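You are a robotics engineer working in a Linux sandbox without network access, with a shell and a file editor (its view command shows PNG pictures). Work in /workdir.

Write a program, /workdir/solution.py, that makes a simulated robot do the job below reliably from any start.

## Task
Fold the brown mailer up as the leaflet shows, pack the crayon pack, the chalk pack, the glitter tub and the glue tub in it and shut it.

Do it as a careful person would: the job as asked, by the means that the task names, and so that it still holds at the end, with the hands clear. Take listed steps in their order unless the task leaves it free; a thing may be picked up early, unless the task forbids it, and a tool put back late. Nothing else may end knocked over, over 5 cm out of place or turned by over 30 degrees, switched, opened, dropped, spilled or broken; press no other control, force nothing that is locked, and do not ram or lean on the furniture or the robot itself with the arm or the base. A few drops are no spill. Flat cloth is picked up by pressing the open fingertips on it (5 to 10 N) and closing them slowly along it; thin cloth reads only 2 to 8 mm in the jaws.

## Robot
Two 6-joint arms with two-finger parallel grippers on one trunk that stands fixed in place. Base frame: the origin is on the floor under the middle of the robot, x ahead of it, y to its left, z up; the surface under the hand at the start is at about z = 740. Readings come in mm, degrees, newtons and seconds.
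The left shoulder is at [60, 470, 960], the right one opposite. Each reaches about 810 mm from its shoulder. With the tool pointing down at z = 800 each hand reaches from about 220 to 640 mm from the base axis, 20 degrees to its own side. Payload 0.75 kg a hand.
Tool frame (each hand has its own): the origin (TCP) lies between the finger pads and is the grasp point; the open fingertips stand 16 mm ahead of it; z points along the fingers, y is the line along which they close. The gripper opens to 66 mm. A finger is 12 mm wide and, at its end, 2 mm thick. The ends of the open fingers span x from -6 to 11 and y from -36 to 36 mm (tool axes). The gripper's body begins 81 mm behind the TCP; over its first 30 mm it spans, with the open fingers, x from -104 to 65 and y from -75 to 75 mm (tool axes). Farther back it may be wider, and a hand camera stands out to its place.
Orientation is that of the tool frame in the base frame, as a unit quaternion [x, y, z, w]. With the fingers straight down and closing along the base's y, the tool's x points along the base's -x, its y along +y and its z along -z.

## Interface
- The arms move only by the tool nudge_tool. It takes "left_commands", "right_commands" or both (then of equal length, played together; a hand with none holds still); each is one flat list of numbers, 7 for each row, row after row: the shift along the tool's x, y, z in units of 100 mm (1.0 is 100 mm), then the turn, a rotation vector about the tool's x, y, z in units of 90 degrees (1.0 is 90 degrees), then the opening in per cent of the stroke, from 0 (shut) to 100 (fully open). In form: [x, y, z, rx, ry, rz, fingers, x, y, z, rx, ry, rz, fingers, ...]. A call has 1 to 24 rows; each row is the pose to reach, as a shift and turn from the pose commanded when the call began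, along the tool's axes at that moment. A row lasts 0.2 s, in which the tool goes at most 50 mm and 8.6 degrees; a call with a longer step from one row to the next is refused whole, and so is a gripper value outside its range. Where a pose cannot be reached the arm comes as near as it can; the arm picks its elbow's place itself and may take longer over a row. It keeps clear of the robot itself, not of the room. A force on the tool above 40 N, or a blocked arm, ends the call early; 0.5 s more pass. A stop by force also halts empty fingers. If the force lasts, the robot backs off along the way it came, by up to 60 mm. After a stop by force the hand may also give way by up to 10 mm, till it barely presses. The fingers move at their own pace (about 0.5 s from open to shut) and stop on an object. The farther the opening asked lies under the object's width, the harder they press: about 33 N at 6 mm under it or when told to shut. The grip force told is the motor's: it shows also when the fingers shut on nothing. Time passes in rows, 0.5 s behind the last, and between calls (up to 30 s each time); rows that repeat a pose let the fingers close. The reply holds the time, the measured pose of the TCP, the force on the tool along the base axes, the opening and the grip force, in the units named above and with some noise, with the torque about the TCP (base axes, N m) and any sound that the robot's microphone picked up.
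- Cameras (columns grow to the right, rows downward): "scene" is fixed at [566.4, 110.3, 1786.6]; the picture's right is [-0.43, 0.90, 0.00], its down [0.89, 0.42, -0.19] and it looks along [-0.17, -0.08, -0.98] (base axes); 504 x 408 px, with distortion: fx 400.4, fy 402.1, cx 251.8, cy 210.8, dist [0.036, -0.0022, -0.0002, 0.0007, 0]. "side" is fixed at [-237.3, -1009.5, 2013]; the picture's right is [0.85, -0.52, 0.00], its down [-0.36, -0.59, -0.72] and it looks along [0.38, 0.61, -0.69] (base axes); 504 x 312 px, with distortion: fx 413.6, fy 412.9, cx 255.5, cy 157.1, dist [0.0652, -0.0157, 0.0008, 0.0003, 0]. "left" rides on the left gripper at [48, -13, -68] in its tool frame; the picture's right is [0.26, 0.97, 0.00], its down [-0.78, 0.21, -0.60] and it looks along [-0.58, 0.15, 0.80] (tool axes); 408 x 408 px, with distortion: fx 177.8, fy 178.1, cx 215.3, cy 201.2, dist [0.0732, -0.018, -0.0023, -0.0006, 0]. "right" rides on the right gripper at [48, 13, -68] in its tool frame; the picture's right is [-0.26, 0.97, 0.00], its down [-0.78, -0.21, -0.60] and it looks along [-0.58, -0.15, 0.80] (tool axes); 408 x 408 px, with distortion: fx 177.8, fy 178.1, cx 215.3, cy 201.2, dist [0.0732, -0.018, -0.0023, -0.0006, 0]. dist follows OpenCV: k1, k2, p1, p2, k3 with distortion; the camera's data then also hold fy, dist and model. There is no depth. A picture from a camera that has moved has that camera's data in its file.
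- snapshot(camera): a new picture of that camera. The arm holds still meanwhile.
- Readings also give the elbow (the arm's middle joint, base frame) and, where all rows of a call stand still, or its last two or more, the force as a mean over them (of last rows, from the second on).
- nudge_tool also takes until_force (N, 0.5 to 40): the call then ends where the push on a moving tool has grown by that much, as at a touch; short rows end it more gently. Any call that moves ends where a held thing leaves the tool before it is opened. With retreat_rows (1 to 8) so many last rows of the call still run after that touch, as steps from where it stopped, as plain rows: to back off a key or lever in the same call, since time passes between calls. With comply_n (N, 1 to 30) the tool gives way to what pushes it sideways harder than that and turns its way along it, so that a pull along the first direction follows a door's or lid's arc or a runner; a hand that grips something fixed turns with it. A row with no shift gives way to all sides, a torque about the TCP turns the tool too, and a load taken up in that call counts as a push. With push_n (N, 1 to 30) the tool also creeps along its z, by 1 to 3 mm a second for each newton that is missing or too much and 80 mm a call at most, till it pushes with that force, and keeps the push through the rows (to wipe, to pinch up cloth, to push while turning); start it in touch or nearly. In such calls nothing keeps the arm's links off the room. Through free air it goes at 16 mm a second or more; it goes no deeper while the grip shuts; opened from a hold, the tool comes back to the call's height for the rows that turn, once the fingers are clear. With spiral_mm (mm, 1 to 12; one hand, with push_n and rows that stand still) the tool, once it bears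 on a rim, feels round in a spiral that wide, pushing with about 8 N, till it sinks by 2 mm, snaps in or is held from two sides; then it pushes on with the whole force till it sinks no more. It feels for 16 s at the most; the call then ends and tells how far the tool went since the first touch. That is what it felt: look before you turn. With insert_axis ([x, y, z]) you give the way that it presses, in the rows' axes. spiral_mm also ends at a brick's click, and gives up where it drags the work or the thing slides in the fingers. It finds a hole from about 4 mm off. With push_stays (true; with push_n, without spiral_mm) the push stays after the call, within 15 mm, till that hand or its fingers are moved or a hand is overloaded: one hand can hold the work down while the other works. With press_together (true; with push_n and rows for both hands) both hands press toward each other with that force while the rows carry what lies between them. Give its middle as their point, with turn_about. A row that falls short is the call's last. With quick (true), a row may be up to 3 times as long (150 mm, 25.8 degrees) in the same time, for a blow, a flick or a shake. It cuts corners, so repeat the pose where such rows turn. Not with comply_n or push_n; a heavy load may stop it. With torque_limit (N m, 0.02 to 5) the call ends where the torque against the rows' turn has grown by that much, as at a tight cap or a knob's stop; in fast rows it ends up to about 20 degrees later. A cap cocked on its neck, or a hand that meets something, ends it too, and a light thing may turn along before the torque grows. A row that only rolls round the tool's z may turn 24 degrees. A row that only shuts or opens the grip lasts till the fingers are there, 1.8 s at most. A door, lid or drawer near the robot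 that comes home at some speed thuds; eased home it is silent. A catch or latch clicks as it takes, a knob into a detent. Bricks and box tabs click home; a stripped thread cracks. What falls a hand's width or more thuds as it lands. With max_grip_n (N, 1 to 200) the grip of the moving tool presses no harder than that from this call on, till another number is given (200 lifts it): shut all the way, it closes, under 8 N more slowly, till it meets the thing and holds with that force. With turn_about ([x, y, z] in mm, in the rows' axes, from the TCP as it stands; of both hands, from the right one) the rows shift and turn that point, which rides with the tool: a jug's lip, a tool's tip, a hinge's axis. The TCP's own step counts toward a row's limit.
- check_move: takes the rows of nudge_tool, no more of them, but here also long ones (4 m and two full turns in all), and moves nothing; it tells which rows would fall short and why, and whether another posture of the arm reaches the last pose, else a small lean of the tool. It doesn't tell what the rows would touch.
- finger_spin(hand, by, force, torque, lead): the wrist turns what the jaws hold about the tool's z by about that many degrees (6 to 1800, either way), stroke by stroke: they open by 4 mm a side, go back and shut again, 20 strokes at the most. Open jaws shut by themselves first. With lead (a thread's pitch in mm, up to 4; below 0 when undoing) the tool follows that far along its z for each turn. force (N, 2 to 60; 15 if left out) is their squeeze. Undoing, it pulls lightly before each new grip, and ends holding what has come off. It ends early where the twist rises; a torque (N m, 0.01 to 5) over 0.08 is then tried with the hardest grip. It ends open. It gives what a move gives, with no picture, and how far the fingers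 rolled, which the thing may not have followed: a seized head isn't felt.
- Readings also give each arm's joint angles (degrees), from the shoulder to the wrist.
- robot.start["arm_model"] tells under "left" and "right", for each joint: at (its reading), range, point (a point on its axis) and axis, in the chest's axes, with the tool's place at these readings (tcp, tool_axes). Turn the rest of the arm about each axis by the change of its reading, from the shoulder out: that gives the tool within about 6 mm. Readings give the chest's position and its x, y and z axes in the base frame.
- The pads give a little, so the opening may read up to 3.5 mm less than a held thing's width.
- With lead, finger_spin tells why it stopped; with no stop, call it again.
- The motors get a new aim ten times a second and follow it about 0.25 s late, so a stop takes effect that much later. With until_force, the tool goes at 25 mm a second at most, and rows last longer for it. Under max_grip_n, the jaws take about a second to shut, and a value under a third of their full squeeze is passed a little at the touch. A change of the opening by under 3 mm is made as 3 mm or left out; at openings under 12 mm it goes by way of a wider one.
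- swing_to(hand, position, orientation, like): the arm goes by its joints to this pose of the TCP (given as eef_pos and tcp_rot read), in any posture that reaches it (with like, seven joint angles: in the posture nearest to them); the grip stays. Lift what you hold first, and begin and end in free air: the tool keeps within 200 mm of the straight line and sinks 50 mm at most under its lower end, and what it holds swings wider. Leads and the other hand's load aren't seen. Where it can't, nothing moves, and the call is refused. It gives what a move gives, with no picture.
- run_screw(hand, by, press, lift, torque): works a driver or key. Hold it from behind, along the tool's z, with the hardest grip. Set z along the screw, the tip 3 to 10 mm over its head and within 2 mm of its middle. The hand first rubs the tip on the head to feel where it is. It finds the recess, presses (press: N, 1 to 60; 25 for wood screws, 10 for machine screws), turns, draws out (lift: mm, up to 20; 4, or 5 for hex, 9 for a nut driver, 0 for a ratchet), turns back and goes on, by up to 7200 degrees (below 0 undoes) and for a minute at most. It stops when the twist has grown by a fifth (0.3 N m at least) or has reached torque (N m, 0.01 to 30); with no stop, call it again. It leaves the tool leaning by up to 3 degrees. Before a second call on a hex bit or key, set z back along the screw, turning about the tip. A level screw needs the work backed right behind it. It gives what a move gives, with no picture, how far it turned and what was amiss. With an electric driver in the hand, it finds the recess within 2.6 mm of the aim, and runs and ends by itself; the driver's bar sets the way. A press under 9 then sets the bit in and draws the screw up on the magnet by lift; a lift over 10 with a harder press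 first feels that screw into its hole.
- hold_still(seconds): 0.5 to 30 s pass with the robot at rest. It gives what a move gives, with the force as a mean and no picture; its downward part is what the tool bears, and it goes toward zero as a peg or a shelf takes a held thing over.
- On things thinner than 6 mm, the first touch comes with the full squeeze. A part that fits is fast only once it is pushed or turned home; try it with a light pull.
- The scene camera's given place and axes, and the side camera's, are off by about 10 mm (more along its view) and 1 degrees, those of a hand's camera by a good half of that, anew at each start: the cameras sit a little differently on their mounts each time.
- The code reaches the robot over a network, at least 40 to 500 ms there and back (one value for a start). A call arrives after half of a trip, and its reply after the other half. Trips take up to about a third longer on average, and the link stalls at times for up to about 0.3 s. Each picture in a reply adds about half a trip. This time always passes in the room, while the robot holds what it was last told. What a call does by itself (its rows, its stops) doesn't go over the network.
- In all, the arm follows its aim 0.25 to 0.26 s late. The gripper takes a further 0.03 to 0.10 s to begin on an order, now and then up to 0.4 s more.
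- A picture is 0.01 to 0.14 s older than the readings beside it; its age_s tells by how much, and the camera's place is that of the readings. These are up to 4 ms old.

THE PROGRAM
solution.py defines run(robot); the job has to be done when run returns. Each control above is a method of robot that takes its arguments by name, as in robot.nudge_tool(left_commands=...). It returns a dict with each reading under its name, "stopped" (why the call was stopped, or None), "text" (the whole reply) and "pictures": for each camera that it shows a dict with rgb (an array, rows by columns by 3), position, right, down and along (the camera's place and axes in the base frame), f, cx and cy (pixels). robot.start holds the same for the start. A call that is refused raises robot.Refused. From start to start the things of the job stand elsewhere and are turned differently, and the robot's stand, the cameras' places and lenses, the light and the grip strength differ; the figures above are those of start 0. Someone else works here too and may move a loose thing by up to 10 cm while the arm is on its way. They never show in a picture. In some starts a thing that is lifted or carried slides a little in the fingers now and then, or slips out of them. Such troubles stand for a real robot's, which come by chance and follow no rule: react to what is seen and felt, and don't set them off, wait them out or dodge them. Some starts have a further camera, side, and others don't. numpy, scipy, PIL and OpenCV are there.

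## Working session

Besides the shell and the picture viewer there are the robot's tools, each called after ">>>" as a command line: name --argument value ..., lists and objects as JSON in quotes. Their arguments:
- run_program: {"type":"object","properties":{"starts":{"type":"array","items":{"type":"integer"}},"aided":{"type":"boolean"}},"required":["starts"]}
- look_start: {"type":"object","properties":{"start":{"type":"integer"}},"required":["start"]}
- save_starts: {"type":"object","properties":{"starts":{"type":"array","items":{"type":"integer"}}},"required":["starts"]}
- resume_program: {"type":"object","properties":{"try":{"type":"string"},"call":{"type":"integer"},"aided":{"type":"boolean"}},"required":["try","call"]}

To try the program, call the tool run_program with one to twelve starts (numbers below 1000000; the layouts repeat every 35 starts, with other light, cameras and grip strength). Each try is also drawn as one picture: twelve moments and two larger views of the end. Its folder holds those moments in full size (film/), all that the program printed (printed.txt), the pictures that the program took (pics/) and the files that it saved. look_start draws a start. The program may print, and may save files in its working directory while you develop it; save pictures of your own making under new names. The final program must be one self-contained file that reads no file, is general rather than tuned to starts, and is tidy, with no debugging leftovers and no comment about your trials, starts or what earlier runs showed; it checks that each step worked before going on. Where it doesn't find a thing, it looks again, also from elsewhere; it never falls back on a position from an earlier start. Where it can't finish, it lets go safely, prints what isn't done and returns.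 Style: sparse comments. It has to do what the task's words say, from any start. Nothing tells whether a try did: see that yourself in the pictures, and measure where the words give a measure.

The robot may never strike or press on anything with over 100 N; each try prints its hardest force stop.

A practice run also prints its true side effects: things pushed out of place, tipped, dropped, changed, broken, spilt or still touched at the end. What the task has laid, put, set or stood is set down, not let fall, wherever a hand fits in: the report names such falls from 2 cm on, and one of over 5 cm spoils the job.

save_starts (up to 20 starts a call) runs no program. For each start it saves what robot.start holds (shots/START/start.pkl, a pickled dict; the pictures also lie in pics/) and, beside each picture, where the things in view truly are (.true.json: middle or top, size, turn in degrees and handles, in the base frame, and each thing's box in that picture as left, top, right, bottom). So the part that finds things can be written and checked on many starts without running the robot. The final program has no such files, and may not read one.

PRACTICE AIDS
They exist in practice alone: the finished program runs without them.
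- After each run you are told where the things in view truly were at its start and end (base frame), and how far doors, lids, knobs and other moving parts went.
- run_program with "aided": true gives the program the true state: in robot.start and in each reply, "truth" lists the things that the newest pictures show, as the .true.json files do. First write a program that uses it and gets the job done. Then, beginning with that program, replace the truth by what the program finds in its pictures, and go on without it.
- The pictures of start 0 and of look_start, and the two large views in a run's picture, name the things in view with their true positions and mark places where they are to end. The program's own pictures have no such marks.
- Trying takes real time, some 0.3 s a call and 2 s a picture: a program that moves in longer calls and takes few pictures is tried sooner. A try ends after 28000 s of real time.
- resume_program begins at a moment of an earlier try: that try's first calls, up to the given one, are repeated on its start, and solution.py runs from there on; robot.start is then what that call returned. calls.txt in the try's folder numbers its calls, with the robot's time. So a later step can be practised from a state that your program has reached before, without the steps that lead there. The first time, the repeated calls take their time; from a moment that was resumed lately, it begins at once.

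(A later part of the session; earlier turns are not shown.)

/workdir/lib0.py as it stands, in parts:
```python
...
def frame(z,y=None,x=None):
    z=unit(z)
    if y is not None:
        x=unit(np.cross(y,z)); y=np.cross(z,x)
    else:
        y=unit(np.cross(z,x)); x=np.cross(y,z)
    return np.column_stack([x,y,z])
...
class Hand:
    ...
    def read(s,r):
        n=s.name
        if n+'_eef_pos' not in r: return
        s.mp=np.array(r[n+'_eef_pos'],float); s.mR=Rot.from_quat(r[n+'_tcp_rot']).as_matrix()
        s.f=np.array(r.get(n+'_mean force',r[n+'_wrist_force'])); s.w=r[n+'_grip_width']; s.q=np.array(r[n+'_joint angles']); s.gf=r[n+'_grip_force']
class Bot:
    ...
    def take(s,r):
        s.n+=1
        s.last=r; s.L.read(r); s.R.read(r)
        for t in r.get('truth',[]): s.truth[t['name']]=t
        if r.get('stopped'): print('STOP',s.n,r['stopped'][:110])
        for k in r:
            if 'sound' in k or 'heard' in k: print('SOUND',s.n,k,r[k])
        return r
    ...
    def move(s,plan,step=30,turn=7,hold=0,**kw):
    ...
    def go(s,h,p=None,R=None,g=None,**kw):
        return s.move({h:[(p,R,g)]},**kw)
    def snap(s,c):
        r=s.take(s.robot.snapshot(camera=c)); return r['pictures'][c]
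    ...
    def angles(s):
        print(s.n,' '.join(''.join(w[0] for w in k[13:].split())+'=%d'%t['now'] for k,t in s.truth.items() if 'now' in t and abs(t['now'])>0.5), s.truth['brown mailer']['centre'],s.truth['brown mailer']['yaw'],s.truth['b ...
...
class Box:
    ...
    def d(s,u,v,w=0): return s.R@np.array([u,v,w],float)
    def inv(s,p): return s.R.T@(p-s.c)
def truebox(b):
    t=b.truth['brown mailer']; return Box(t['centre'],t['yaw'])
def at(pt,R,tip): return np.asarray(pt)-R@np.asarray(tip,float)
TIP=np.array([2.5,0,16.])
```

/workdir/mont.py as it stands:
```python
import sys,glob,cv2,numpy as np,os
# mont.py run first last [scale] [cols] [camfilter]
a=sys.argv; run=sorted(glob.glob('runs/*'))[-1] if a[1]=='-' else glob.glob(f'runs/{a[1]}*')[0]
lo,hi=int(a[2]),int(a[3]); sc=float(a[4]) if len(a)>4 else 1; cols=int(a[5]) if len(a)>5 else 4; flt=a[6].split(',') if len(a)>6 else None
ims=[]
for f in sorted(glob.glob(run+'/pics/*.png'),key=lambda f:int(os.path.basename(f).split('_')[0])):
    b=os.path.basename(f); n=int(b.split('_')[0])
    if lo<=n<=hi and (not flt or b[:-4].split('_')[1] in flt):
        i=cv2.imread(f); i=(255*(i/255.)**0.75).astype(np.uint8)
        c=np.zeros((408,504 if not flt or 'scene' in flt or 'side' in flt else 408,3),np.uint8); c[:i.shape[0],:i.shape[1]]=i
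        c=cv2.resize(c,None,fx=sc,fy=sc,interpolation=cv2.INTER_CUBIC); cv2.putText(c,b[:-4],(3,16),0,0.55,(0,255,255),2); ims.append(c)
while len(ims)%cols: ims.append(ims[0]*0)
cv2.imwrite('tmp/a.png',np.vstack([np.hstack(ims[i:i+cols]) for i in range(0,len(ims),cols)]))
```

View /workdir/tmp/a.png

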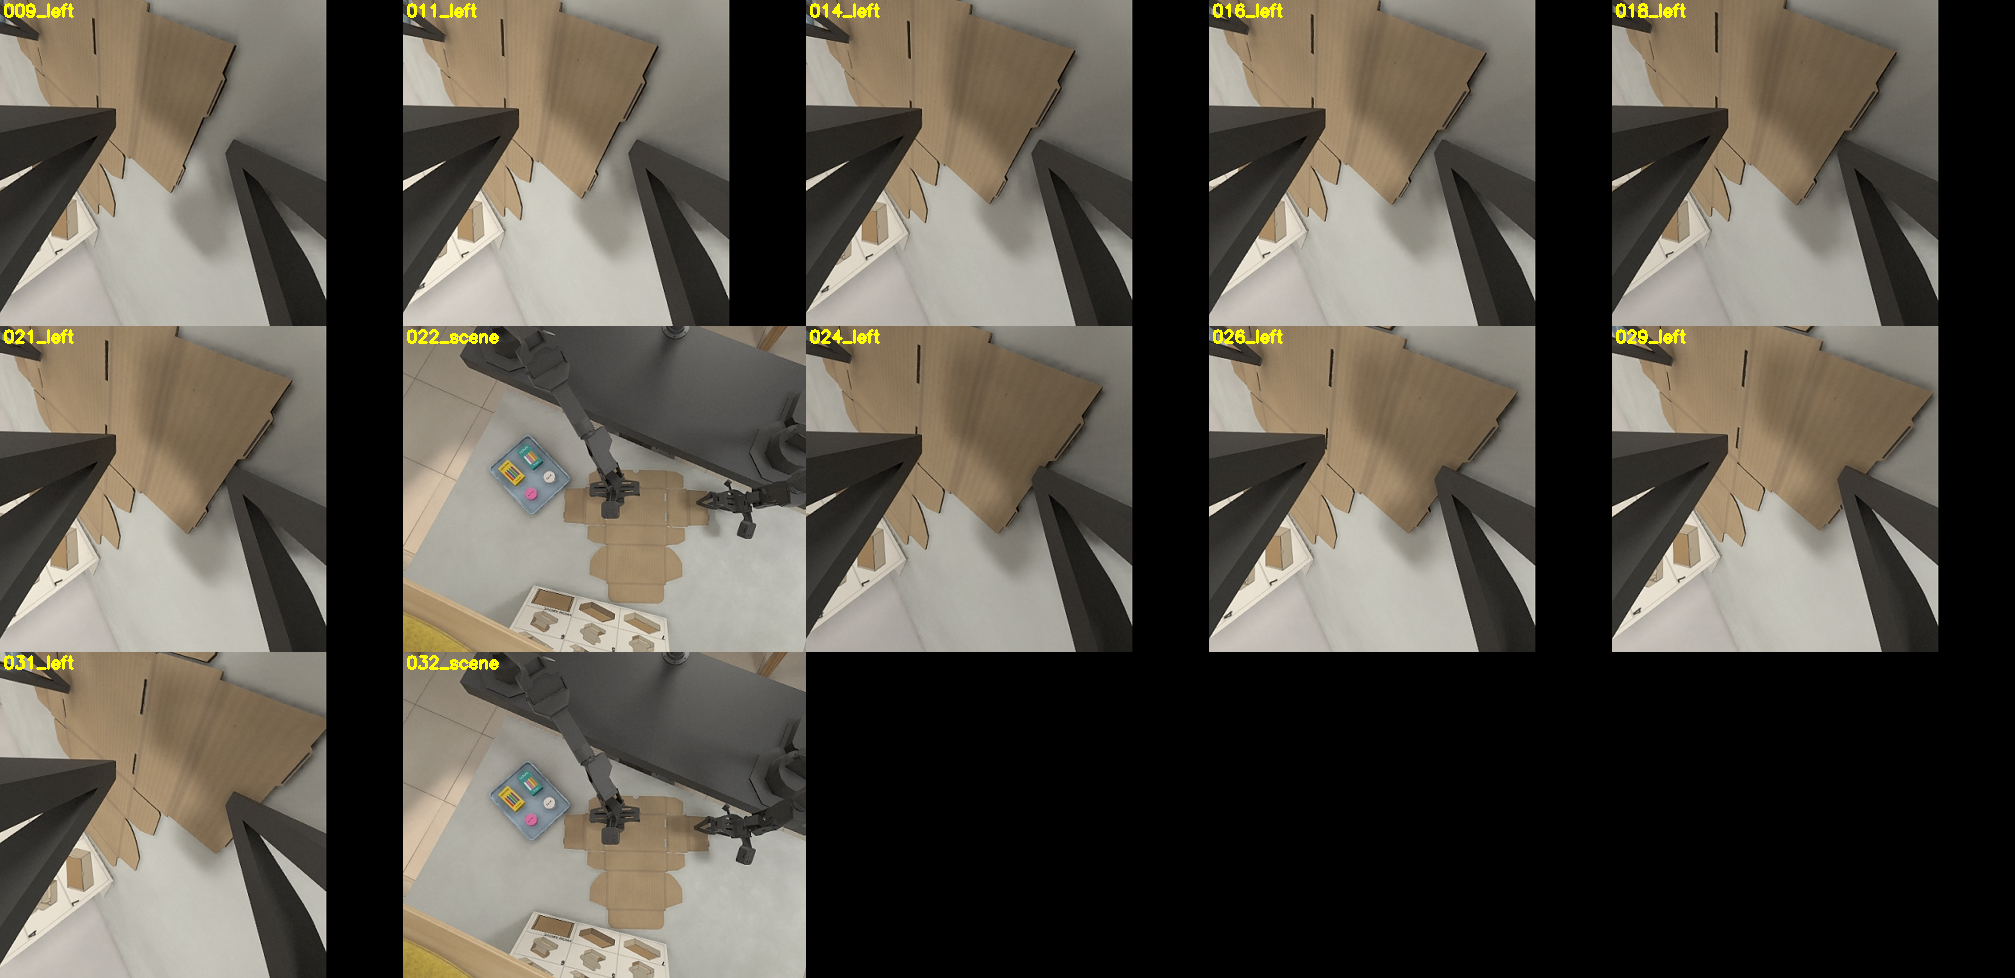

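```bash
cd /workdir; python3 - <<'E'
import cv2,numpy as np
o=[]
for n in ['011','014','016','018','021','024']:
    i=cv2.imread(f'runs/006_start0/pics/{n}_left.png')[110:250,220:340]
    o.append(cv2.resize((255*(i/255.)**0.55).astype(np.uint8),None,fx=5,fy=5,interpolation=cv2.INTER_CUBIC)[100:600,50:550])
cv2.imwrite('tmp/a.png',np.vstack([np.hstack(o[:3]),np.hstack(o[3:])]))
E
```

```text
(no output)
```

View /workdir/tmp/a.png

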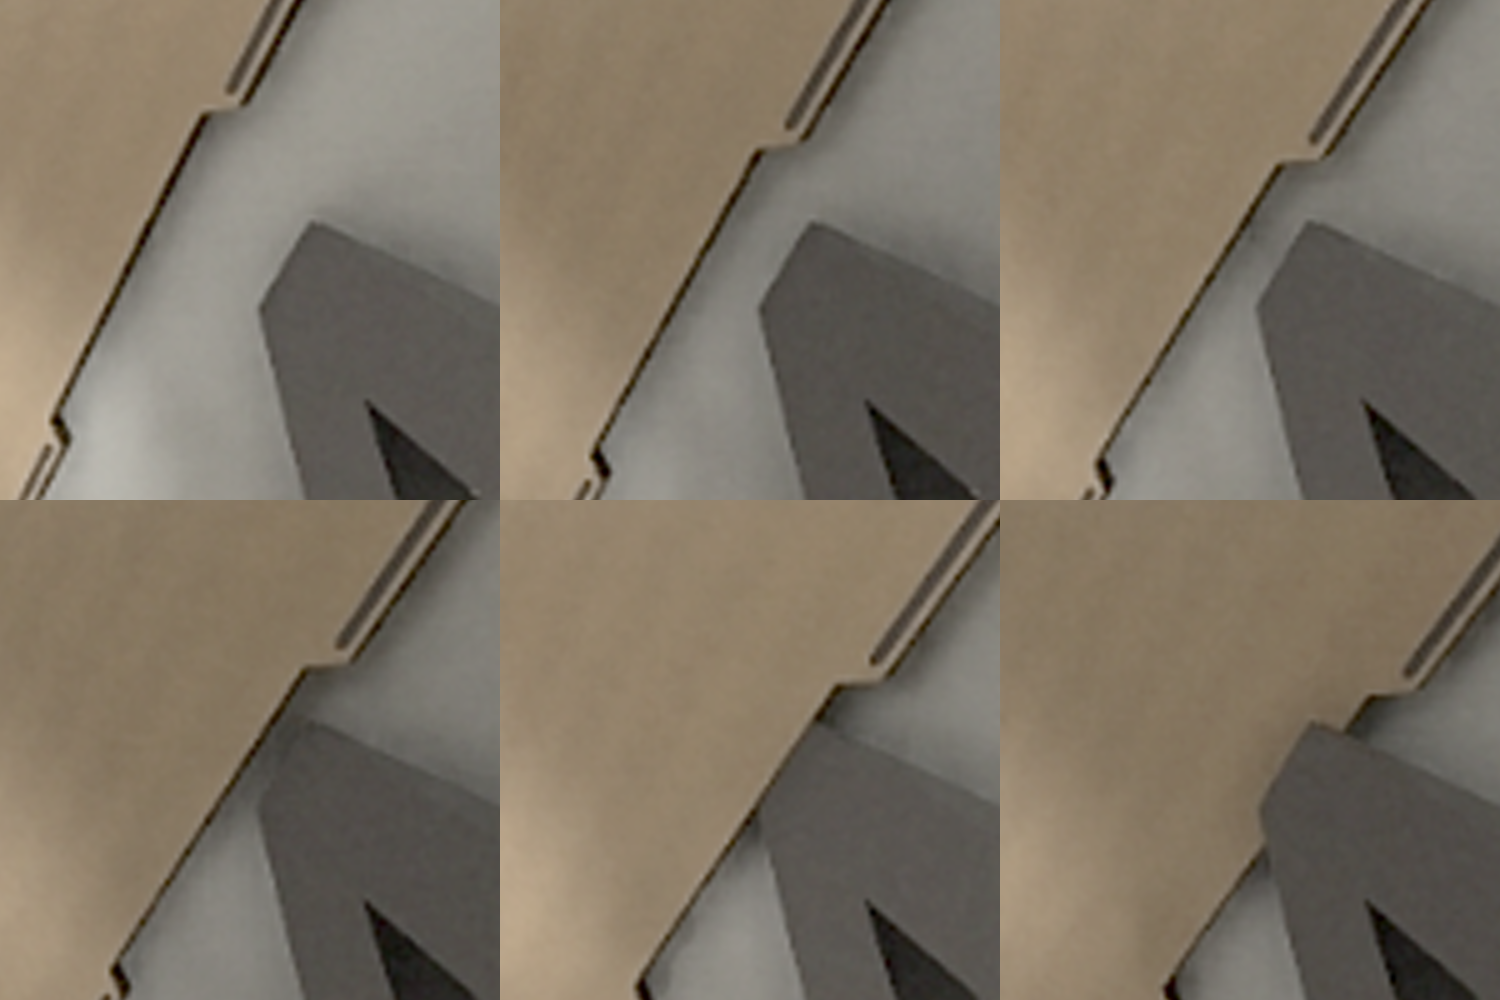

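```bash
cd /workdir; cat > exp.py <<'E'
def run(robot):
    t0=time.time()
    b=Bot(robot); L,R=b.L,b.R; B=truebox(b)
    RH=frame([0.25,0.35,-1],y=[-0.3,1,0])
    th=np.radians(35); z=B.d(np.cos(th),0,-np.sin(th))
    RL=frame(z,x=-B.v)
    tip=np.array([2.5,34*np.sign(-RL[2,1]),16])
    b.move({L:[(at(B(-240,0,150),RL,tip),RL,100),(at(B(-240,0,20),RL,tip),RL,100)],R:[(at(B(60,0,150),RH,TIP),RH,0),(at(B(60,0,15),RH,TIP),RH,0)]},hold=2)
    def pr(t): print(t,B.inv(L.p+L.R@tip),B.inv(L.mp+L.mR@tip),L.f,'|',B.inv(R.p+R.R@TIP),B.inv(R.mp+R.mR@TIP),R.f)
    r=b.go(L,at(B(-240,0,-10),RL,tip),step=2,until_force=8); pr('L')
    b.go(L,L.p-Z*2,hold=2); pr('L')
    r=b.go(R,R.p,hold=8,push_n=10); pr('R'); print(r['text'][-300:])
    b.snap('left'); b.angles()
    for k in range(5):
        r=b.go(R,R.p-B.u*8,step=4,hold=2,push_n=10); pr(k)
        b.snap('left'); b.angles()
    print(r['text'][-300:])
    b.snap('scene')
    for k in range(3):
        b.go(L,L.p+B.u*3+Z*8,step=4,hold=2); pr(k)
        b.snap('left'); b.angles()
    print(time.time()-t0)
E
cat lib0.py exp.py > solution.py
```

```text
(no output)
```

>>> run_program --starts '[0]' --aided true

```text
start 0: the program ran to its end; ended at 31 s after 22 calls; force stops 0; side effects: kit box is still touched; kit box left inner is still touched; picture: runs/007_start0/film.png
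truly, at the start (base frame, mm): brown mailer middle [378.0, 123.0, 741.0], turned -67.0 degrees; crayon pack middle [447.0, -299.0, 753.0], turned 161.0 degrees; brown mailer inside top [382.0, 125.0, 743.0], turned -67.0 degrees; chalk pack middle [373.0, -269.0, 753.0], turned 156.0 degrees; glitter tub middle [485.0, -206.0, 756.0], turned 158.0 degrees; glue tub middle [411.0, -176.0, 756.0], turned 158.0 degrees; brown mailer front wall middle [293.0, 87.0, 741.0], turned to 0.0 degrees (shut 90.0, open 0.0); brown mailer right front ear middle [343.0, -30.0, 741.0], turned to -0.0 degrees (shut 90.0, open 0.0); brown mailer right outer wall middle [430.0, -1.0, 741.0], turned to 0.0 degrees (shut 90.0, open 0.0); brown mailer right wall top middle [444.0, -33.0, 741.0], turned to 0.0 degrees (shut 90.0, open 0.0); brown mailer back wall middle [464.0, 159.0, 741.0], turned to -0.0 degrees (shut 90.0, open 0.0); brown mailer right back ear middle [512.0, 41.0, 741.0], turned to 0.0 degrees (shut 90.0, open 0.0); brown mailer right inner wall middle [457.0, -65.0, 741.0], turned to 0.0 degrees (shut 90.0, open 0.0); brown mailer left front ear middle [244.0, 205.0, 741.0], turned to -0.0 degrees (shut 90.0, open 0.0); brown mailer left outer wall middle [326.0, 248.0, 741.0], turned to 0.0 degrees (shut 90.0, open 0.0); brown mailer left wall top middle [312.0, 280.0, 741.0], turned to 0.0 degrees (shut 90.0, open 0.0)
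truly, at the end (base frame, mm): brown mailer middle [387.0, 136.0, 741.0], turned -67.0 degrees; crayon pack middle [447.0, -299.0, 753.0], turned 161.0 degrees; brown mailer inside top [390.0, 137.0, 743.0], turned -67.0 degrees; chalk pack middle [373.0, -269.0, 753.0], turned 156.0 degrees; glitter tub middle [485.0, -206.0, 756.0], turned 158.0 degrees; glue tub middle [411.0, -176.0, 756.0], turned 158.0 degrees; brown mailer left inner wall middle [308.0, 323.0, 750.0], turned to 7.2 degrees (shut 90.0, open 0.0); brown mailer left wall top middle [321.0, 292.0, 742.0], turned to 7.0 degrees (shut 90.0, open 0.0); brown mailer back wall middle [473.0, 172.0, 741.0], turned to -0.0 degrees (shut 90.0, open 0.0); brown mailer right outer wall middle [439.0, 11.0, 742.0], turned to 0.0 degrees (shut 90.0, open 0.0); brown mailer left outer wall middle [334.0, 260.0, 741.0], turned to -0.0 degrees (shut 90.0, open 0.0); brown mailer front wall middle [301.0, 99.0, 742.0], turned to 0.0 degrees (shut 90.0, open 0.0); brown mailer right back ear middle [521.0, 54.0, 742.0], turned to 0.0 degrees (shut 90.0, open 0.0); brown mailer left front ear middle [253.0, 217.0, 742.0], turned to 0.0 degrees (shut 90.0, open 0.0); brown mailer right wall top middle [453.0, -21.0, 742.0], turned to 0.0 degrees (shut 90.0, open 0.0); brown mailer right front ear middle [352.0, -17.0, 742.0], turned to 0.0 degrees (shut 90.0, open 0.0)
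truly, parts that move: brown mailer front wall turns from 90 (shut) to 0 (open) degrees: 0 at the start, 0 to 0 on the way, 0 at the end; brown mailer right front ear turns from 90 (shut) to 0 (open) degrees: -0 at the start, -0 to -0 on the way, 0 at the end; brown mailer right outer wall turns from 90 (shut) to 0 (open) degrees: 0 at the start, 0 to 0 on the way, 0 at the end; brown mailer right wall top turns from 90 (shut) to 0 (open) degrees: 0 at the start, 0 to 0 on the way, 0 at the end; brown mailer back wall turns from 90 (shut) to 0 (open) degrees: -0 at the start, -0 to -0 on the way, -0 at the end; brown mailer right back ear turns from 90 (shut) to 0 (open) degrees: 0 at the start, 0 to 0 on the way, 0 at the end; brown mailer right inner wall turns from 90 (shut) to 0 (open) degrees: 0 at the start, 0 to 0 on the way, 0 at the end; brown mailer left front ear turns from 90 (shut) to 0 (open) degrees: -0 at the start, -0 to -0 on the way, 0 at the end
STOP 2 stopped in row 11 (left hand): the force on the tool changed by as much as was asked; the commanded pose now l
L [-235.5   -0.7    7. ] [-235.5   -0.7    7. ] [-3.3  2.9 -0.7] | [60. -0. 15.] [60.   2.9 20.2] [ 6.8 10.6 -0.4]
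L [-235.5   -0.7    5. ] [-235.4   -0.6    7. ] [-5.7  3.   8.2] | [60. -0. 15.] [60.1  2.8 20. ] [ 5.7  9.6 -0.7]
R [-235.5   -0.7    5. ] [-235.4   -0.4    7. ] [-6.1  3.9 11.2] | [60. -0. 15.] [49.2 18.2  3.8] [ -8.9 -13.8   5.5]
right_grip_force: 25.5
right_joint angles: [57.8, 61.0, 0.0, 51.1, -1.9, 43.1, 40.1]
right_elbow: [215.1, -224.0, 1053.1]
right joints allow a turn about the tool's z of: [130.0, -210.0]
chest position: [-0.3, -0.2, 959.9]
chest axes: [[1.0, 0.0, 0.0003], [0.0, 1.0, 0.0001], [-0.0003, -0.0001, 1.0]]
5  [383.0, 130.0, 741.0] -67.0 0
0 [-235.5   -0.7    5. ] [-235.3    0.2    6.8] [-4.4  2.8  9.3] | [52.  0. 15.] [44.2 24.7  3.8] [-10.5 -18.1  12.4]
7  [386.0, 136.0, 741.0] -67.0 0
1 [-235.5   -0.7    5. ] [-235.2    0.6    6.8] [-3.7  2.8  9.9] | [44.  0. 15.] [41.  27.8  4. ] [ -8.6 -17.1  12.1]
9  [386.0, 136.0, 741.0] -67.0 0
2 [-235.5   -0.7    5. ] [-235.     0.9    7. ] [-3.4  3.5  9.5] | [36.  0. 15.] [36.7 31.8  4. ] [ -6.1 -14.2  11.8]
11  [386.0, 136.0, 741.0] -67.0 0
3 [-235.5   -0.7    5. ] [-234.9    1.2    6.9] [-3.3  3.6  9.4] | [28.  0. 15.] [31.4 35.   3.6] [ -9.4 -20.3  13.2]
13  [386.0, 136.0, 741.0] -67.0 0
4 [-235.5   -0.7    5. ] [-234.9    1.5    6.9] [-2.9  3.2  9.1] | [20.  0. 15.] [29.6 35.7  3.7] [ -9.1 -20.1  11.9]
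15  [386.0, 136.0, 741.0] -67.0 0
proached as far as the arm can: row 2 (row 2: joint 2 at its end (1 is at the shoulder); short by 3.0 mm and 0.0 degrees)
right joints allow a turn about the tool's z of: [130.0, -210.0]
chest position: [-0.2, -0.2, 959.9]
chest axes: [[1.0, 0.0, 0.0003], [0.0, 1.0, 0.0002], [-0.0003, -0.0002, 1.0]]
0 [-232.5   -0.7   13. ] [-234.6    1.2    9. ] [  0.3   5.4 -12.4] | [20.  0. 15.] [29.4 35.7  3.8] [ -6.6 -17.6  11.9]
18  [386.0, 136.0, 741.0] -67.0 0
1 [-229.5   -0.7   21. ] [-233.7    0.8   16.4] [ -1.8   7.8 -12.2] | [20.  0. 15.] [29.3 35.9  3.8] [ -5.2 -14.9  11.4]
20 lwt=3 liw=3 [386.0, 136.0, 741.0] -67.0 0
2 [-226.5   -0.7   29. ] [-231.4    0.1   25. ] [ -1.2   7.6 -11.4] | [20.  0. 15.] [29.3 35.9  3.8] [ -3.6 -12.6  11.4]
22 lwt=7 liw=7 [387.0, 136.0, 741.0] -67.0 0
41.414363622665405
```

```bash
cd /workdir; python3 mont.py - 1 99 0.8 5
```

```text
(no output)
```

View /workdir/tmp/a.png

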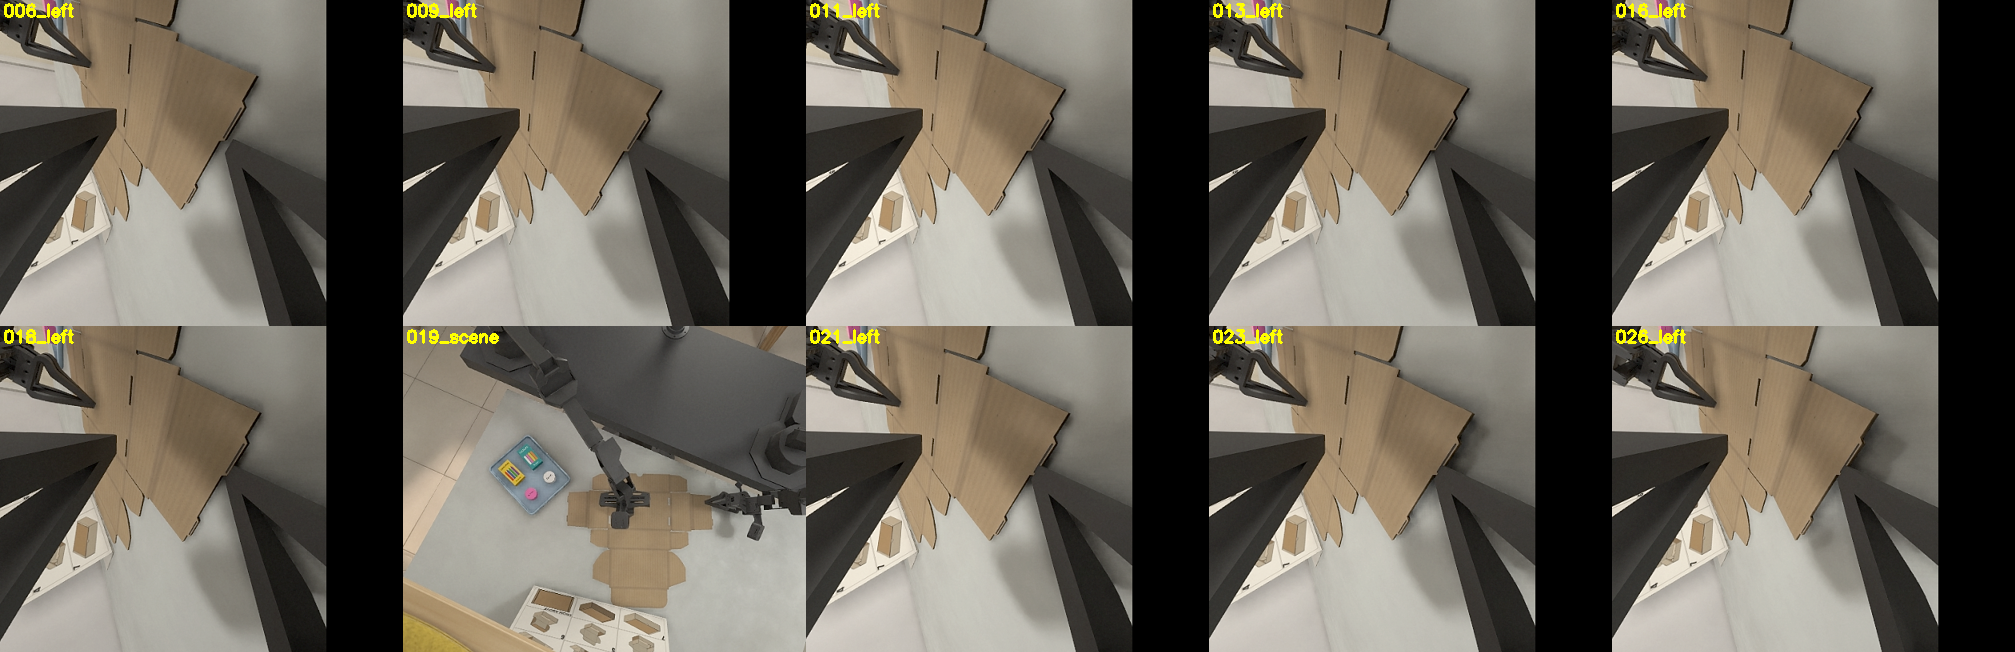

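```bash
cd /workdir
cat > exp.py <<'E'
def run(robot):
    t0=time.time()
    b=Bot(robot); L,R=b.L,b.R; B=truebox(b)
    RH=frame([0.25,0.35,-1],y=[-0.3,1,0])
    th=np.radians(50); z=B.d(np.cos(th),0,-np.sin(th))
    RL=frame(z,x=-B.v)
    tip=TIP
    b.move({L:[(at(B(-236,0,150),RL,tip),RL,0),(at(B(-236,0,20),RL,tip),RL,0)],R:[(at(B(70,0,150),RH,TIP),RH,0),(at(B(70,0,5),RH,TIP),RH,0)]},hold=2)
    def pr(t): print(t,B.inv(L.p+L.R@tip),B.inv(L.mp+L.mR@tip),L.f,'|',B.inv(R.mp+R.mR@TIP),R.f)
    b.go(R,R.p-Z*15,hold=2); pr('R')
    r=b.go(L,at(B(-236,0,-10),RL,tip),step=2,until_force=8); pr('L')
    b.go(L,L.p+Z*1,hold=1); pr('L')
    r=b.go(L,L.p+B.u*20,step=2,until_force=8); pr('L'); b.snap('left')
    b.go(L,L.p+B.u*4,hold=1); pr('L')
    b.go(L,L.p+B.u*4+Z*20,step=3,hold=1); pr('L'); b.snap('left'); b.angles()
    def mv(*pts):
        b.move({L:[(at(B(u,0,w),RL,tip),RL) for u,w in pts]},step=6,hold=2); pr(pts[-1]); b.snap('left'); b.angles()
    mv((-200,28))
    mv((-180,35))
    mv((-160,40))
    mv((-220,50))
    mv((-160,40),(-140,40))
    mv((-220,50))
    mv((-140,40),(-115,40))
    mv((-220,50))
    mv((-115,40),(-90,40))
    mv((-220,50))
    b.take(robot.hold_still(seconds=10)); b.snap('left'); b.angles()
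    b.snap('scene')
    print(time.time()-t0)
E
cat lib0.py exp.py > solution.py
```

```text
(no output)
```

>>> run_program --starts '[0]' --aided true

```text
start 0: the program ran to its end; ended at 75 s after 33 calls; force stops 0; side effects: none; picture: runs/008_start0/film.png
truly, at the start (base frame, mm): brown mailer middle [378.0, 123.0, 741.0], turned -67.0 degrees; crayon pack middle [447.0, -299.0, 753.0], turned 161.0 degrees; brown mailer inside top [382.0, 125.0, 743.0], turned -67.0 degrees; chalk pack middle [373.0, -269.0, 753.0], turned 156.0 degrees; glitter tub middle [485.0, -206.0, 756.0], turned 158.0 degrees; glue tub middle [411.0, -176.0, 756.0], turned 158.0 degrees; brown mailer front wall middle [293.0, 87.0, 741.0], turned to 0.0 degrees (shut 90.0, open 0.0); brown mailer right front ear middle [343.0, -30.0, 741.0], turned to -0.0 degrees (shut 90.0, open 0.0); brown mailer right outer wall middle [430.0, -1.0, 741.0], turned to 0.0 degrees (shut 90.0, open 0.0); brown mailer right wall top middle [444.0, -33.0, 741.0], turned to 0.0 degrees (shut 90.0, open 0.0); brown mailer back wall middle [464.0, 159.0, 741.0], turned to -0.0 degrees (shut 90.0, open 0.0); brown mailer right back ear middle [512.0, 41.0, 741.0], turned to 0.0 degrees (shut 90.0, open 0.0); brown mailer right inner wall middle [457.0, -65.0, 741.0], turned to 0.0 degrees (shut 90.0, open 0.0); brown mailer left front ear middle [244.0, 205.0, 741.0], turned to -0.0 degrees (shut 90.0, open 0.0); brown mailer left outer wall middle [326.0, 248.0, 741.0], turned to 0.0 degrees (shut 90.0, open 0.0); brown mailer left wall top middle [312.0, 280.0, 741.0], turned to 0.0 degrees (shut 90.0, open 0.0)
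truly, at the end (base frame, mm): brown mailer middle [380.0, 127.0, 741.0], turned -67.0 degrees; crayon pack middle [447.0, -299.0, 753.0], turned 161.0 degrees; brown mailer inside top [384.0, 128.0, 743.0], turned -67.0 degrees; chalk pack middle [373.0, -269.0, 753.0], turned 156.0 degrees; glitter tub middle [485.0, -206.0, 756.0], turned 158.0 degrees; glue tub middle [411.0, -176.0, 756.0], turned 158.0 degrees; brown mailer left inner wall middle [301.0, 315.0, 741.0], turned to 0.0 degrees (shut 90.0, open 0.0); brown mailer right outer wall middle [433.0, 2.0, 742.0], turned to 0.0 degrees (shut 90.0, open 0.0); brown mailer left wall top middle [314.0, 283.0, 741.0], turned to -0.0 degrees (shut 90.0, open 0.0); brown mailer right wall top middle [446.0, -30.0, 742.0], turned to -0.0 degrees (shut 90.0, open 0.0); brown mailer right front ear middle [345.0, -26.0, 742.0], turned to 0.0 degrees (shut 90.0, open 0.0); brown mailer right back ear middle [514.0, 45.0, 742.0], turned to 0.0 degrees (shut 90.0, open 0.0); brown mailer front wall middle [295.0, 91.0, 742.0], turned to 0.0 degrees (shut 90.0, open 0.0); brown mailer back wall middle [466.0, 163.0, 741.0], turned to -0.0 degrees (shut 90.0, open 0.0); brown mailer left outer wall middle [328.0, 251.0, 741.0], turned to -0.0 degrees (shut 90.0, open 0.0); brown mailer right inner wall middle [459.0, -62.0, 742.0], turned to -0.0 degrees (shut 90.0, open 0.0)
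truly, parts that move: brown mailer front wall turns from 90 (shut) to 0 (open) degrees: 0 at the start, 0 to 0 on the way, 0 at the end; brown mailer right front ear turns from 90 (shut) to 0 (open) degrees: -0 at the start, -0 to -0 on the way, 0 at the end; brown mailer right outer wall turns from 90 (shut) to 0 (open) degrees: 0 at the start, 0 to 0 on the way, 0 at the end; brown mailer right wall top turns from 90 (shut) to 0 (open) degrees: 0 at the start, 0 to 0 on the way, -0 at the end; brown mailer back wall turns from 90 (shut) to 0 (open) degrees: -0 at the start, -0 to -0 on the way, -0 at the end; brown mailer right back ear turns from 90 (shut) to 0 (open) degrees: 0 at the start, 0 to 0 on the way, 0 at the end; brown mailer right inner wall turns from 90 (shut) to 0 (open) degrees: 0 at the start, 0 to 0 on the way, -0 at the end; brown mailer left front ear turns from 90 (shut) to 0 (open) degrees: -0 at the start, -0 to -0 on the way, 0 at the end
R [-236.   -0.   20.] [-230.8   -2.7   21.7] [-2.4  0.1  6. ] | [68.   5.9  4.2] [ -6.6 -11.   12.2]
STOP 3 stopped in row 11 (left hand): the force on the tool changed by as much as was asked; the commanded pose now l
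L [-232.2   -1.5    6.2] [-232.2   -1.5    6.2] [-1.5  2.1 -1.9] | [67.4  6.9  4.3] [ 6.3  9.7 -1.1]
L [-232.2   -1.5    7.2] [-232.1   -1.6    6.3] [-0.5  1.9 -4.7] | [67.4  6.9  4.3] [ 6.  10.5 -0.3]
STOP 5 stopped in row 3 (left hand): the force on the tool changed by as much as was asked; the commanded pose now li
L [-231.9   -2.7    6.8] [-231.9   -2.7    6.8] [-0.9 -1.4 -2.5] | [67.4  6.9  4.4] [-2.4 -3.6  0.1]
L [-227.9   -2.7    6.8] [-229.1   -3.     6.6] [-1.2  1.8 -1.7] | [67.3  7.   4.5] [-2.3 -3.6  0.4]
L [-223.9   -2.7   26.8] [-224.5    0.2   24.6] [  4.7   1.1 -11.3] | [67.3  7.1  4.6] [-1.9 -2.1 -0.6]
9  [380.0, 127.0, 741.0] -67.0 0
(-200, 28) [-200.   -0.   28.] [-204.6   -2.    25.5] [-1.5  2.3 -8.3] | [67.3  7.1  4.7] [-1.7 -2.   0.1]
11  [380.0, 127.0, 741.0] -67.0 0
(-180, 35) [-180.    0.   35.] [-184.4   -3.3   31. ] [-0.5  1.7 -8.1] | [67.4  7.2  4.7] [-1.6 -1.4 -0.2]
13  [380.0, 127.0, 741.0] -67.0 0
(-160, 40) [-160.   -0.   40.] [-164.    -2.2   35.2] [-0.7  1.9 -5.7] | [67.4  7.2  4.8] [-1.1 -1.4 -0.1]
15  [380.0, 127.0, 741.0] -67.0 0
(-220, 50) [-220.    0.   50.] [-219.7    0.6   47.5] [ 6.1 -1.2 -9.1] | [67.4  7.2  4.8] [-0.8 -1.1  0. ]
17  [380.0, 127.0, 741.0] -67.0 0
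(-140, 40) [-140.    0.   40.] [-141.8    1.6   41.6] [-5.2  2.8  4.2] | [67.4  7.2  4.8] [-0.5 -0.5  0. ]
19  [380.0, 127.0, 741.0] -67.0 0
(-220, 50) [-220.    0.   50.] [-220.     2.    46.8] [ 5.8 -1.2 -8.3] | [67.4  7.2  4.8] [-0.5 -0.8  0.1]
21  [380.0, 127.0, 741.0] -67.0 0
(-115, 40) [-115.   -0.   40.] [-118.4    0.3   41.7] [-4.8  3.6  4.3] | [67.4  7.2  4.8] [-0.6 -0.3  0.3]
23  [380.0, 127.0, 741.0] -67.0 0
(-220, 50) [-220.    0.   50.] [-219.2    0.8   46.8] [ 6.  -1.4 -8.8] | [67.5  7.3  4.8] [-0.4 -0.2  0.3]
25  [380.0, 127.0, 741.0] -67.0 0
(-90, 40) [-90.  -0.  40.] [-93.    1.1  40.6] [-5.1  3.9  4.1] | [67.5  7.3  4.8] [-0.3  0.3 -0. ]
28  [380.0, 127.0, 741.0] -67.0 0
(-220, 50) [-220.    0.   50.] [-220.7    0.9   48.8] [ 5.8 -1.2 -8.7] | [67.5  7.3  4.8] [-0.3  0.   0.2]
30  [380.0, 127.0, 741.0] -67.0 0
32  [380.0, 127.0, 741.0] -67.0 0
59.41222620010376
```

```bash
cd /workdir; python3 mont.py - 1 99 0.8 5 left
```

```text
(no output)
```

View /workdir/tmp/a.png

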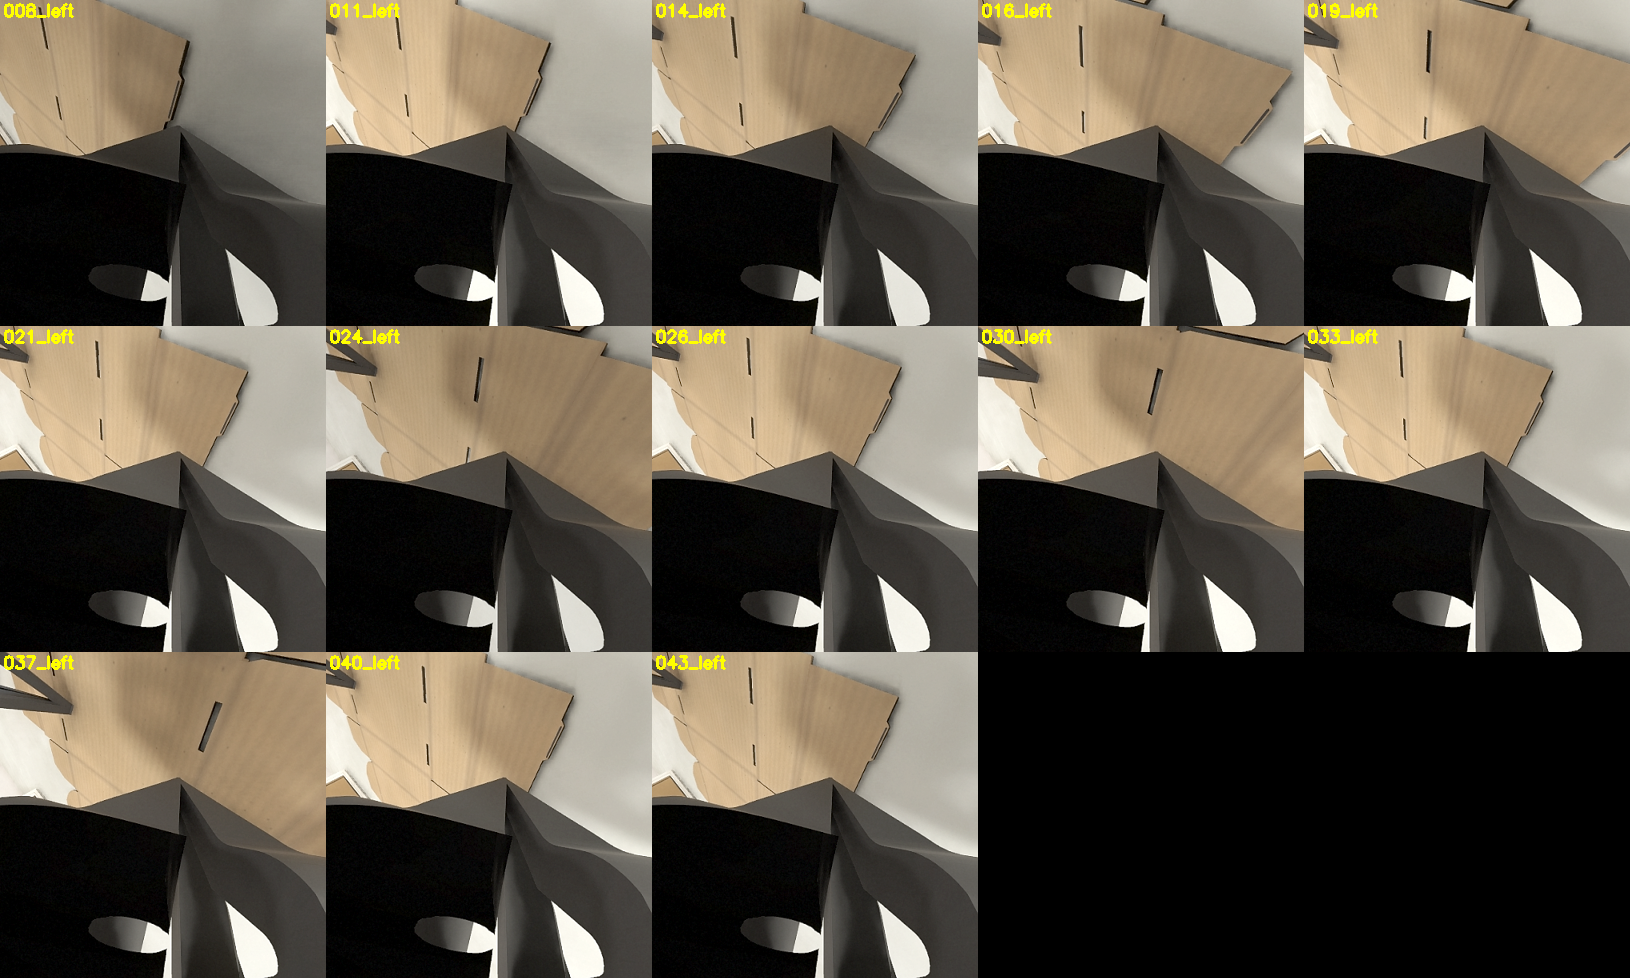

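```bash
cd /workdir; tail -4 runs/007_start0/calls.txt; cat > exp.py <<'E'
def run(robot):
    t0=time.time()
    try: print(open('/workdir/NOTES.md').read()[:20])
    except Exception as e: print(e)
    b=Bot(robot); L,R=b.L,b.R; B=Box([386,136],-67)
    th=np.radians(35); z=B.d(np.cos(th),0,-np.sin(th))
    RL=frame(z,x=-B.v)
    tip=np.array([2.5,34*np.sign(-RL[2,1]),16])
    def pr(t): print(t,B.inv(L.mp+L.mR@tip),L.f,end=' ')
    def mv(*pts):
        b.move({L:[(at(B(u,0,w),RL,tip),RL) for u,w in pts]},step=6,hold=2); pr(pts[-1]); b.snap('left'); b.angles()
    print(B.inv(L.mp+L.mR@tip))
    mv((-205,36))
    mv((-190,42))
    for u in (-175,-160,-140,-120,-100):
        mv((u,42))
        mv((-215,42))
    b.take(robot.hold_still(seconds=10)); b.snap('left'); b.angles()
    print(time.time()-t0)
E
cat lib0.py exp.py > solution.py
```

```text
19 27.8 s nudge_tool
20 28.3 s snapshot
21 30.4 s nudge_tool
22 30.8 s snapshot
```

>>> resume_program --try "007_start0" --call 21 --aided true

```text
start 0: the program ran to its end; ended at 91 s after 26 calls; force stops 0; side effects: kit box is still touched; picture: runs/009_start0/film.png
truly, at the start (base frame, mm): brown mailer middle [378.0, 123.0, 741.0], turned -67.0 degrees; crayon pack middle [447.0, -299.0, 753.0], turned 161.0 degrees; brown mailer inside top [382.0, 125.0, 743.0], turned -67.0 degrees; chalk pack middle [373.0, -269.0, 753.0], turned 156.0 degrees; glitter tub middle [485.0, -206.0, 756.0], turned 158.0 degrees; glue tub middle [411.0, -176.0, 756.0], turned 158.0 degrees; brown mailer front wall middle [293.0, 87.0, 741.0], turned to 0.0 degrees (shut 90.0, open 0.0); brown mailer right front ear middle [343.0, -30.0, 741.0], turned to -0.0 degrees (shut 90.0, open 0.0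); brown mailer right outer wall middle [430.0, -1.0, 741.0], turned to 0.0 degrees (shut 90.0, open 0.0); brown mailer right wall top middle [444.0, -33.0, 741.0], turned to 0.0 degrees (shut 90.0, open 0.0); brown mailer back wall middle [464.0, 159.0, 741.0], turned to -0.0 degrees (shut 90.0, open 0.0); brown mailer right back ear middle [512.0, 41.0, 741.0], turned to 0.0 degrees (shut 90.0, open 0.0); brown mailer right inner wall middle [457.0, -65.0, 741.0], turned to 0.0 degrees (shut 90.0, open 0.0); brown mailer left front ear middle [244.0, 205.0, 741.0], turned to -0.0 degrees (shut 90.0, open 0.0); brown mailer left outer wall middle [326.0, 248.0, 741.0], turned to 0.0 degrees (shut 90.0, open 0.0); brown mailer left wall top middle [312.0, 280.0, 741.0], turned to 0.0 degrees (shut 90.0, open 0.0)
truly, at the end (base frame, mm): brown mailer middle [408.0, 106.0, 741.0], turned -68.0 degrees; crayon pack middle [447.0, -299.0, 753.0], turned 161.0 degrees; brown mailer inside top [411.0, 107.0, 743.0], turned -68.0 degrees; chalk pack middle [373.0, -269.0, 753.0], turned 156.0 degrees; glitter tub middle [485.0, -206.0, 756.0], turned 158.0 degrees; glue tub middle [411.0, -176.0, 756.0], turned 158.0 degrees; brown mailer back wall middle [494.0, 141.0, 741.0], turned to -0.0 degrees (shut 90.0, open 0.0); brown mailer left inner wall middle [330.0, 295.0, 742.0], turned to 1.9 degrees (shut 90.0, open 0.0); brown mailer front wall middle [322.0, 70.0, 742.0], turned to 0.0 degrees (shut 90.0, open 0.0); brown mailer left wall top middle [343.0, 263.0, 742.0], turned to -0.8 degrees (shut 90.0, open 0.0); brown mailer left outer wall middle [356.0, 231.0, 742.0], turned to 0.1 degrees (shut 90.0, open 0.0); brown mailer right outer wall middle [459.0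, -19.0, 741.0], turned to -0.0 degrees (shut 90.0, open 0.0); brown mailer left back ear middle [444.0, 258.0, 742.0], turned to 0.1 degrees (shut 90.0, open 0.0); brown mailer right back ear middle [541.0, 22.0, 742.0], turned to 0.0 degrees (shut 90.0, open 0.0); brown mailer left front ear middle [274.0, 189.0, 742.0], turned to 0.0 degrees (shut 90.0, open 0.0); brown mailer right front ear middle [371.0, -47.0, 742.0], turned to 0.0 degrees (shut 90.0, open 0.0)
truly, parts that move: brown mailer front wall turns from 90 (shut) to 0 (open) degrees: 0 at the start, 0 to 0 on the way, 0 at the end; brown mailer right front ear turns from 90 (shut) to 0 (open) degrees: -0 at the start, -0 to -0 on the way, 0 at the end; brown mailer right outer wall turns from 90 (shut) to 0 (open) degrees: 0 at the start, 0 to 0 on the way, -0 at the end; brown mailer right wall top turns from 90 (shut) to 0 (open) degrees: 0 at the start, 0 to 0 on the way, 0 at the end; brown mailer back wall turns from 90 (shut) to 0 (open) degrees: -0 at the start, -0 to -0 on the way, -0 at the end; brown mailer right back ear turns from 90 (shut) to 0 (open) degrees: 0 at the start, 0 to 0 on the way, 0 at the end; brown mailer right inner wall turns from 90 (shut) to 0 (open) degrees: 0 at the start, 0 to 0 on the way, 0 at the end; brown mailer left front ear turns from 90 (shut) to 0 (open) degrees: -0 at the start, -0 to -0 on the way, 0 at the end
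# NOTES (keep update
[-222.5  -12.7   24.9]
(-205, 36) [-206.1   -6.2   34.3] [-8.   7.5 -8.1] 2 liw=11 lwt=10 [395.0, 125.0, 741.0] -68.0 0
(-190, 42) [-193.5   -6.2   40.9] [-6.9  9.1 -6.7] 4 liw=14 lwt=13 [400.0, 117.0, 741.0] -68.0 0
(-175, 42) [-177.2   -4.6   42.9] [-8.7  9.2  0.8] 6 liw=16 lwt=14 [408.0, 104.0, 741.0] -68.0 0
(-215, 42) [-209.2   -1.4   43.6] [ 5.6 -0.8 -9.9] 8 liw=1 lwt=0 [408.0, 104.0, 741.0] -68.0 0
(-160, 42) [-156.4   -3.9   47.4] [-4.9  2.3  5.1] 10 liw=1 lwt=0 [408.0, 105.0, 741.0] -68.0 0
(-215, 42) [-208.9   -1.2   44.1] [ 4.9 -1.1 -8.8] 12 liw=1 lwt=0 [408.0, 105.0, 741.0] -68.0 0
(-140, 42) [-137.5   -3.8   46.2] [-5.   2.6  5. ] 14 liw=1 lwt=0 [408.0, 105.0, 741.0] -68.0 0
(-215, 42) [-210.4   -1.4   43.5] [  5.1  -0.4 -10. ] 16 liw=1 lwt=0 [408.0, 105.0, 741.0] -68.0 0
(-120, 42) [-116.9   -4.2   46.6] [-4.9  2.8  4.1] 18 liw=1 lwt=0 [408.0, 105.0, 741.0] -68.0 0
(-215, 42) [-209.7   -1.    44.1] [ 4.7 -0.5 -9.8] 20 liw=1 lwt=0 [408.0, 105.0, 741.0] -68.0 0
(-100, 42) [-98.6  -4.3  47.2] [-4.8  3.2  4.9] 22 liw=1 lwt=0 [408.0, 105.0, 741.0] -68.0 0
(-215, 42) [-209.8   -3.2   44.2] [ 4.9 -1.  -9.8] 24 liw=1 lwt=0 [408.0, 105.0, 741.0] -68.0 0
26 liw=1 lwt=0 [408.0, 106.0, 741.0] -68.0 0
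99.88096642494202
```

```bash
cd /workdir; python3 mont.py - 1 99 0.8 5 left
```

```text
(no output)
```

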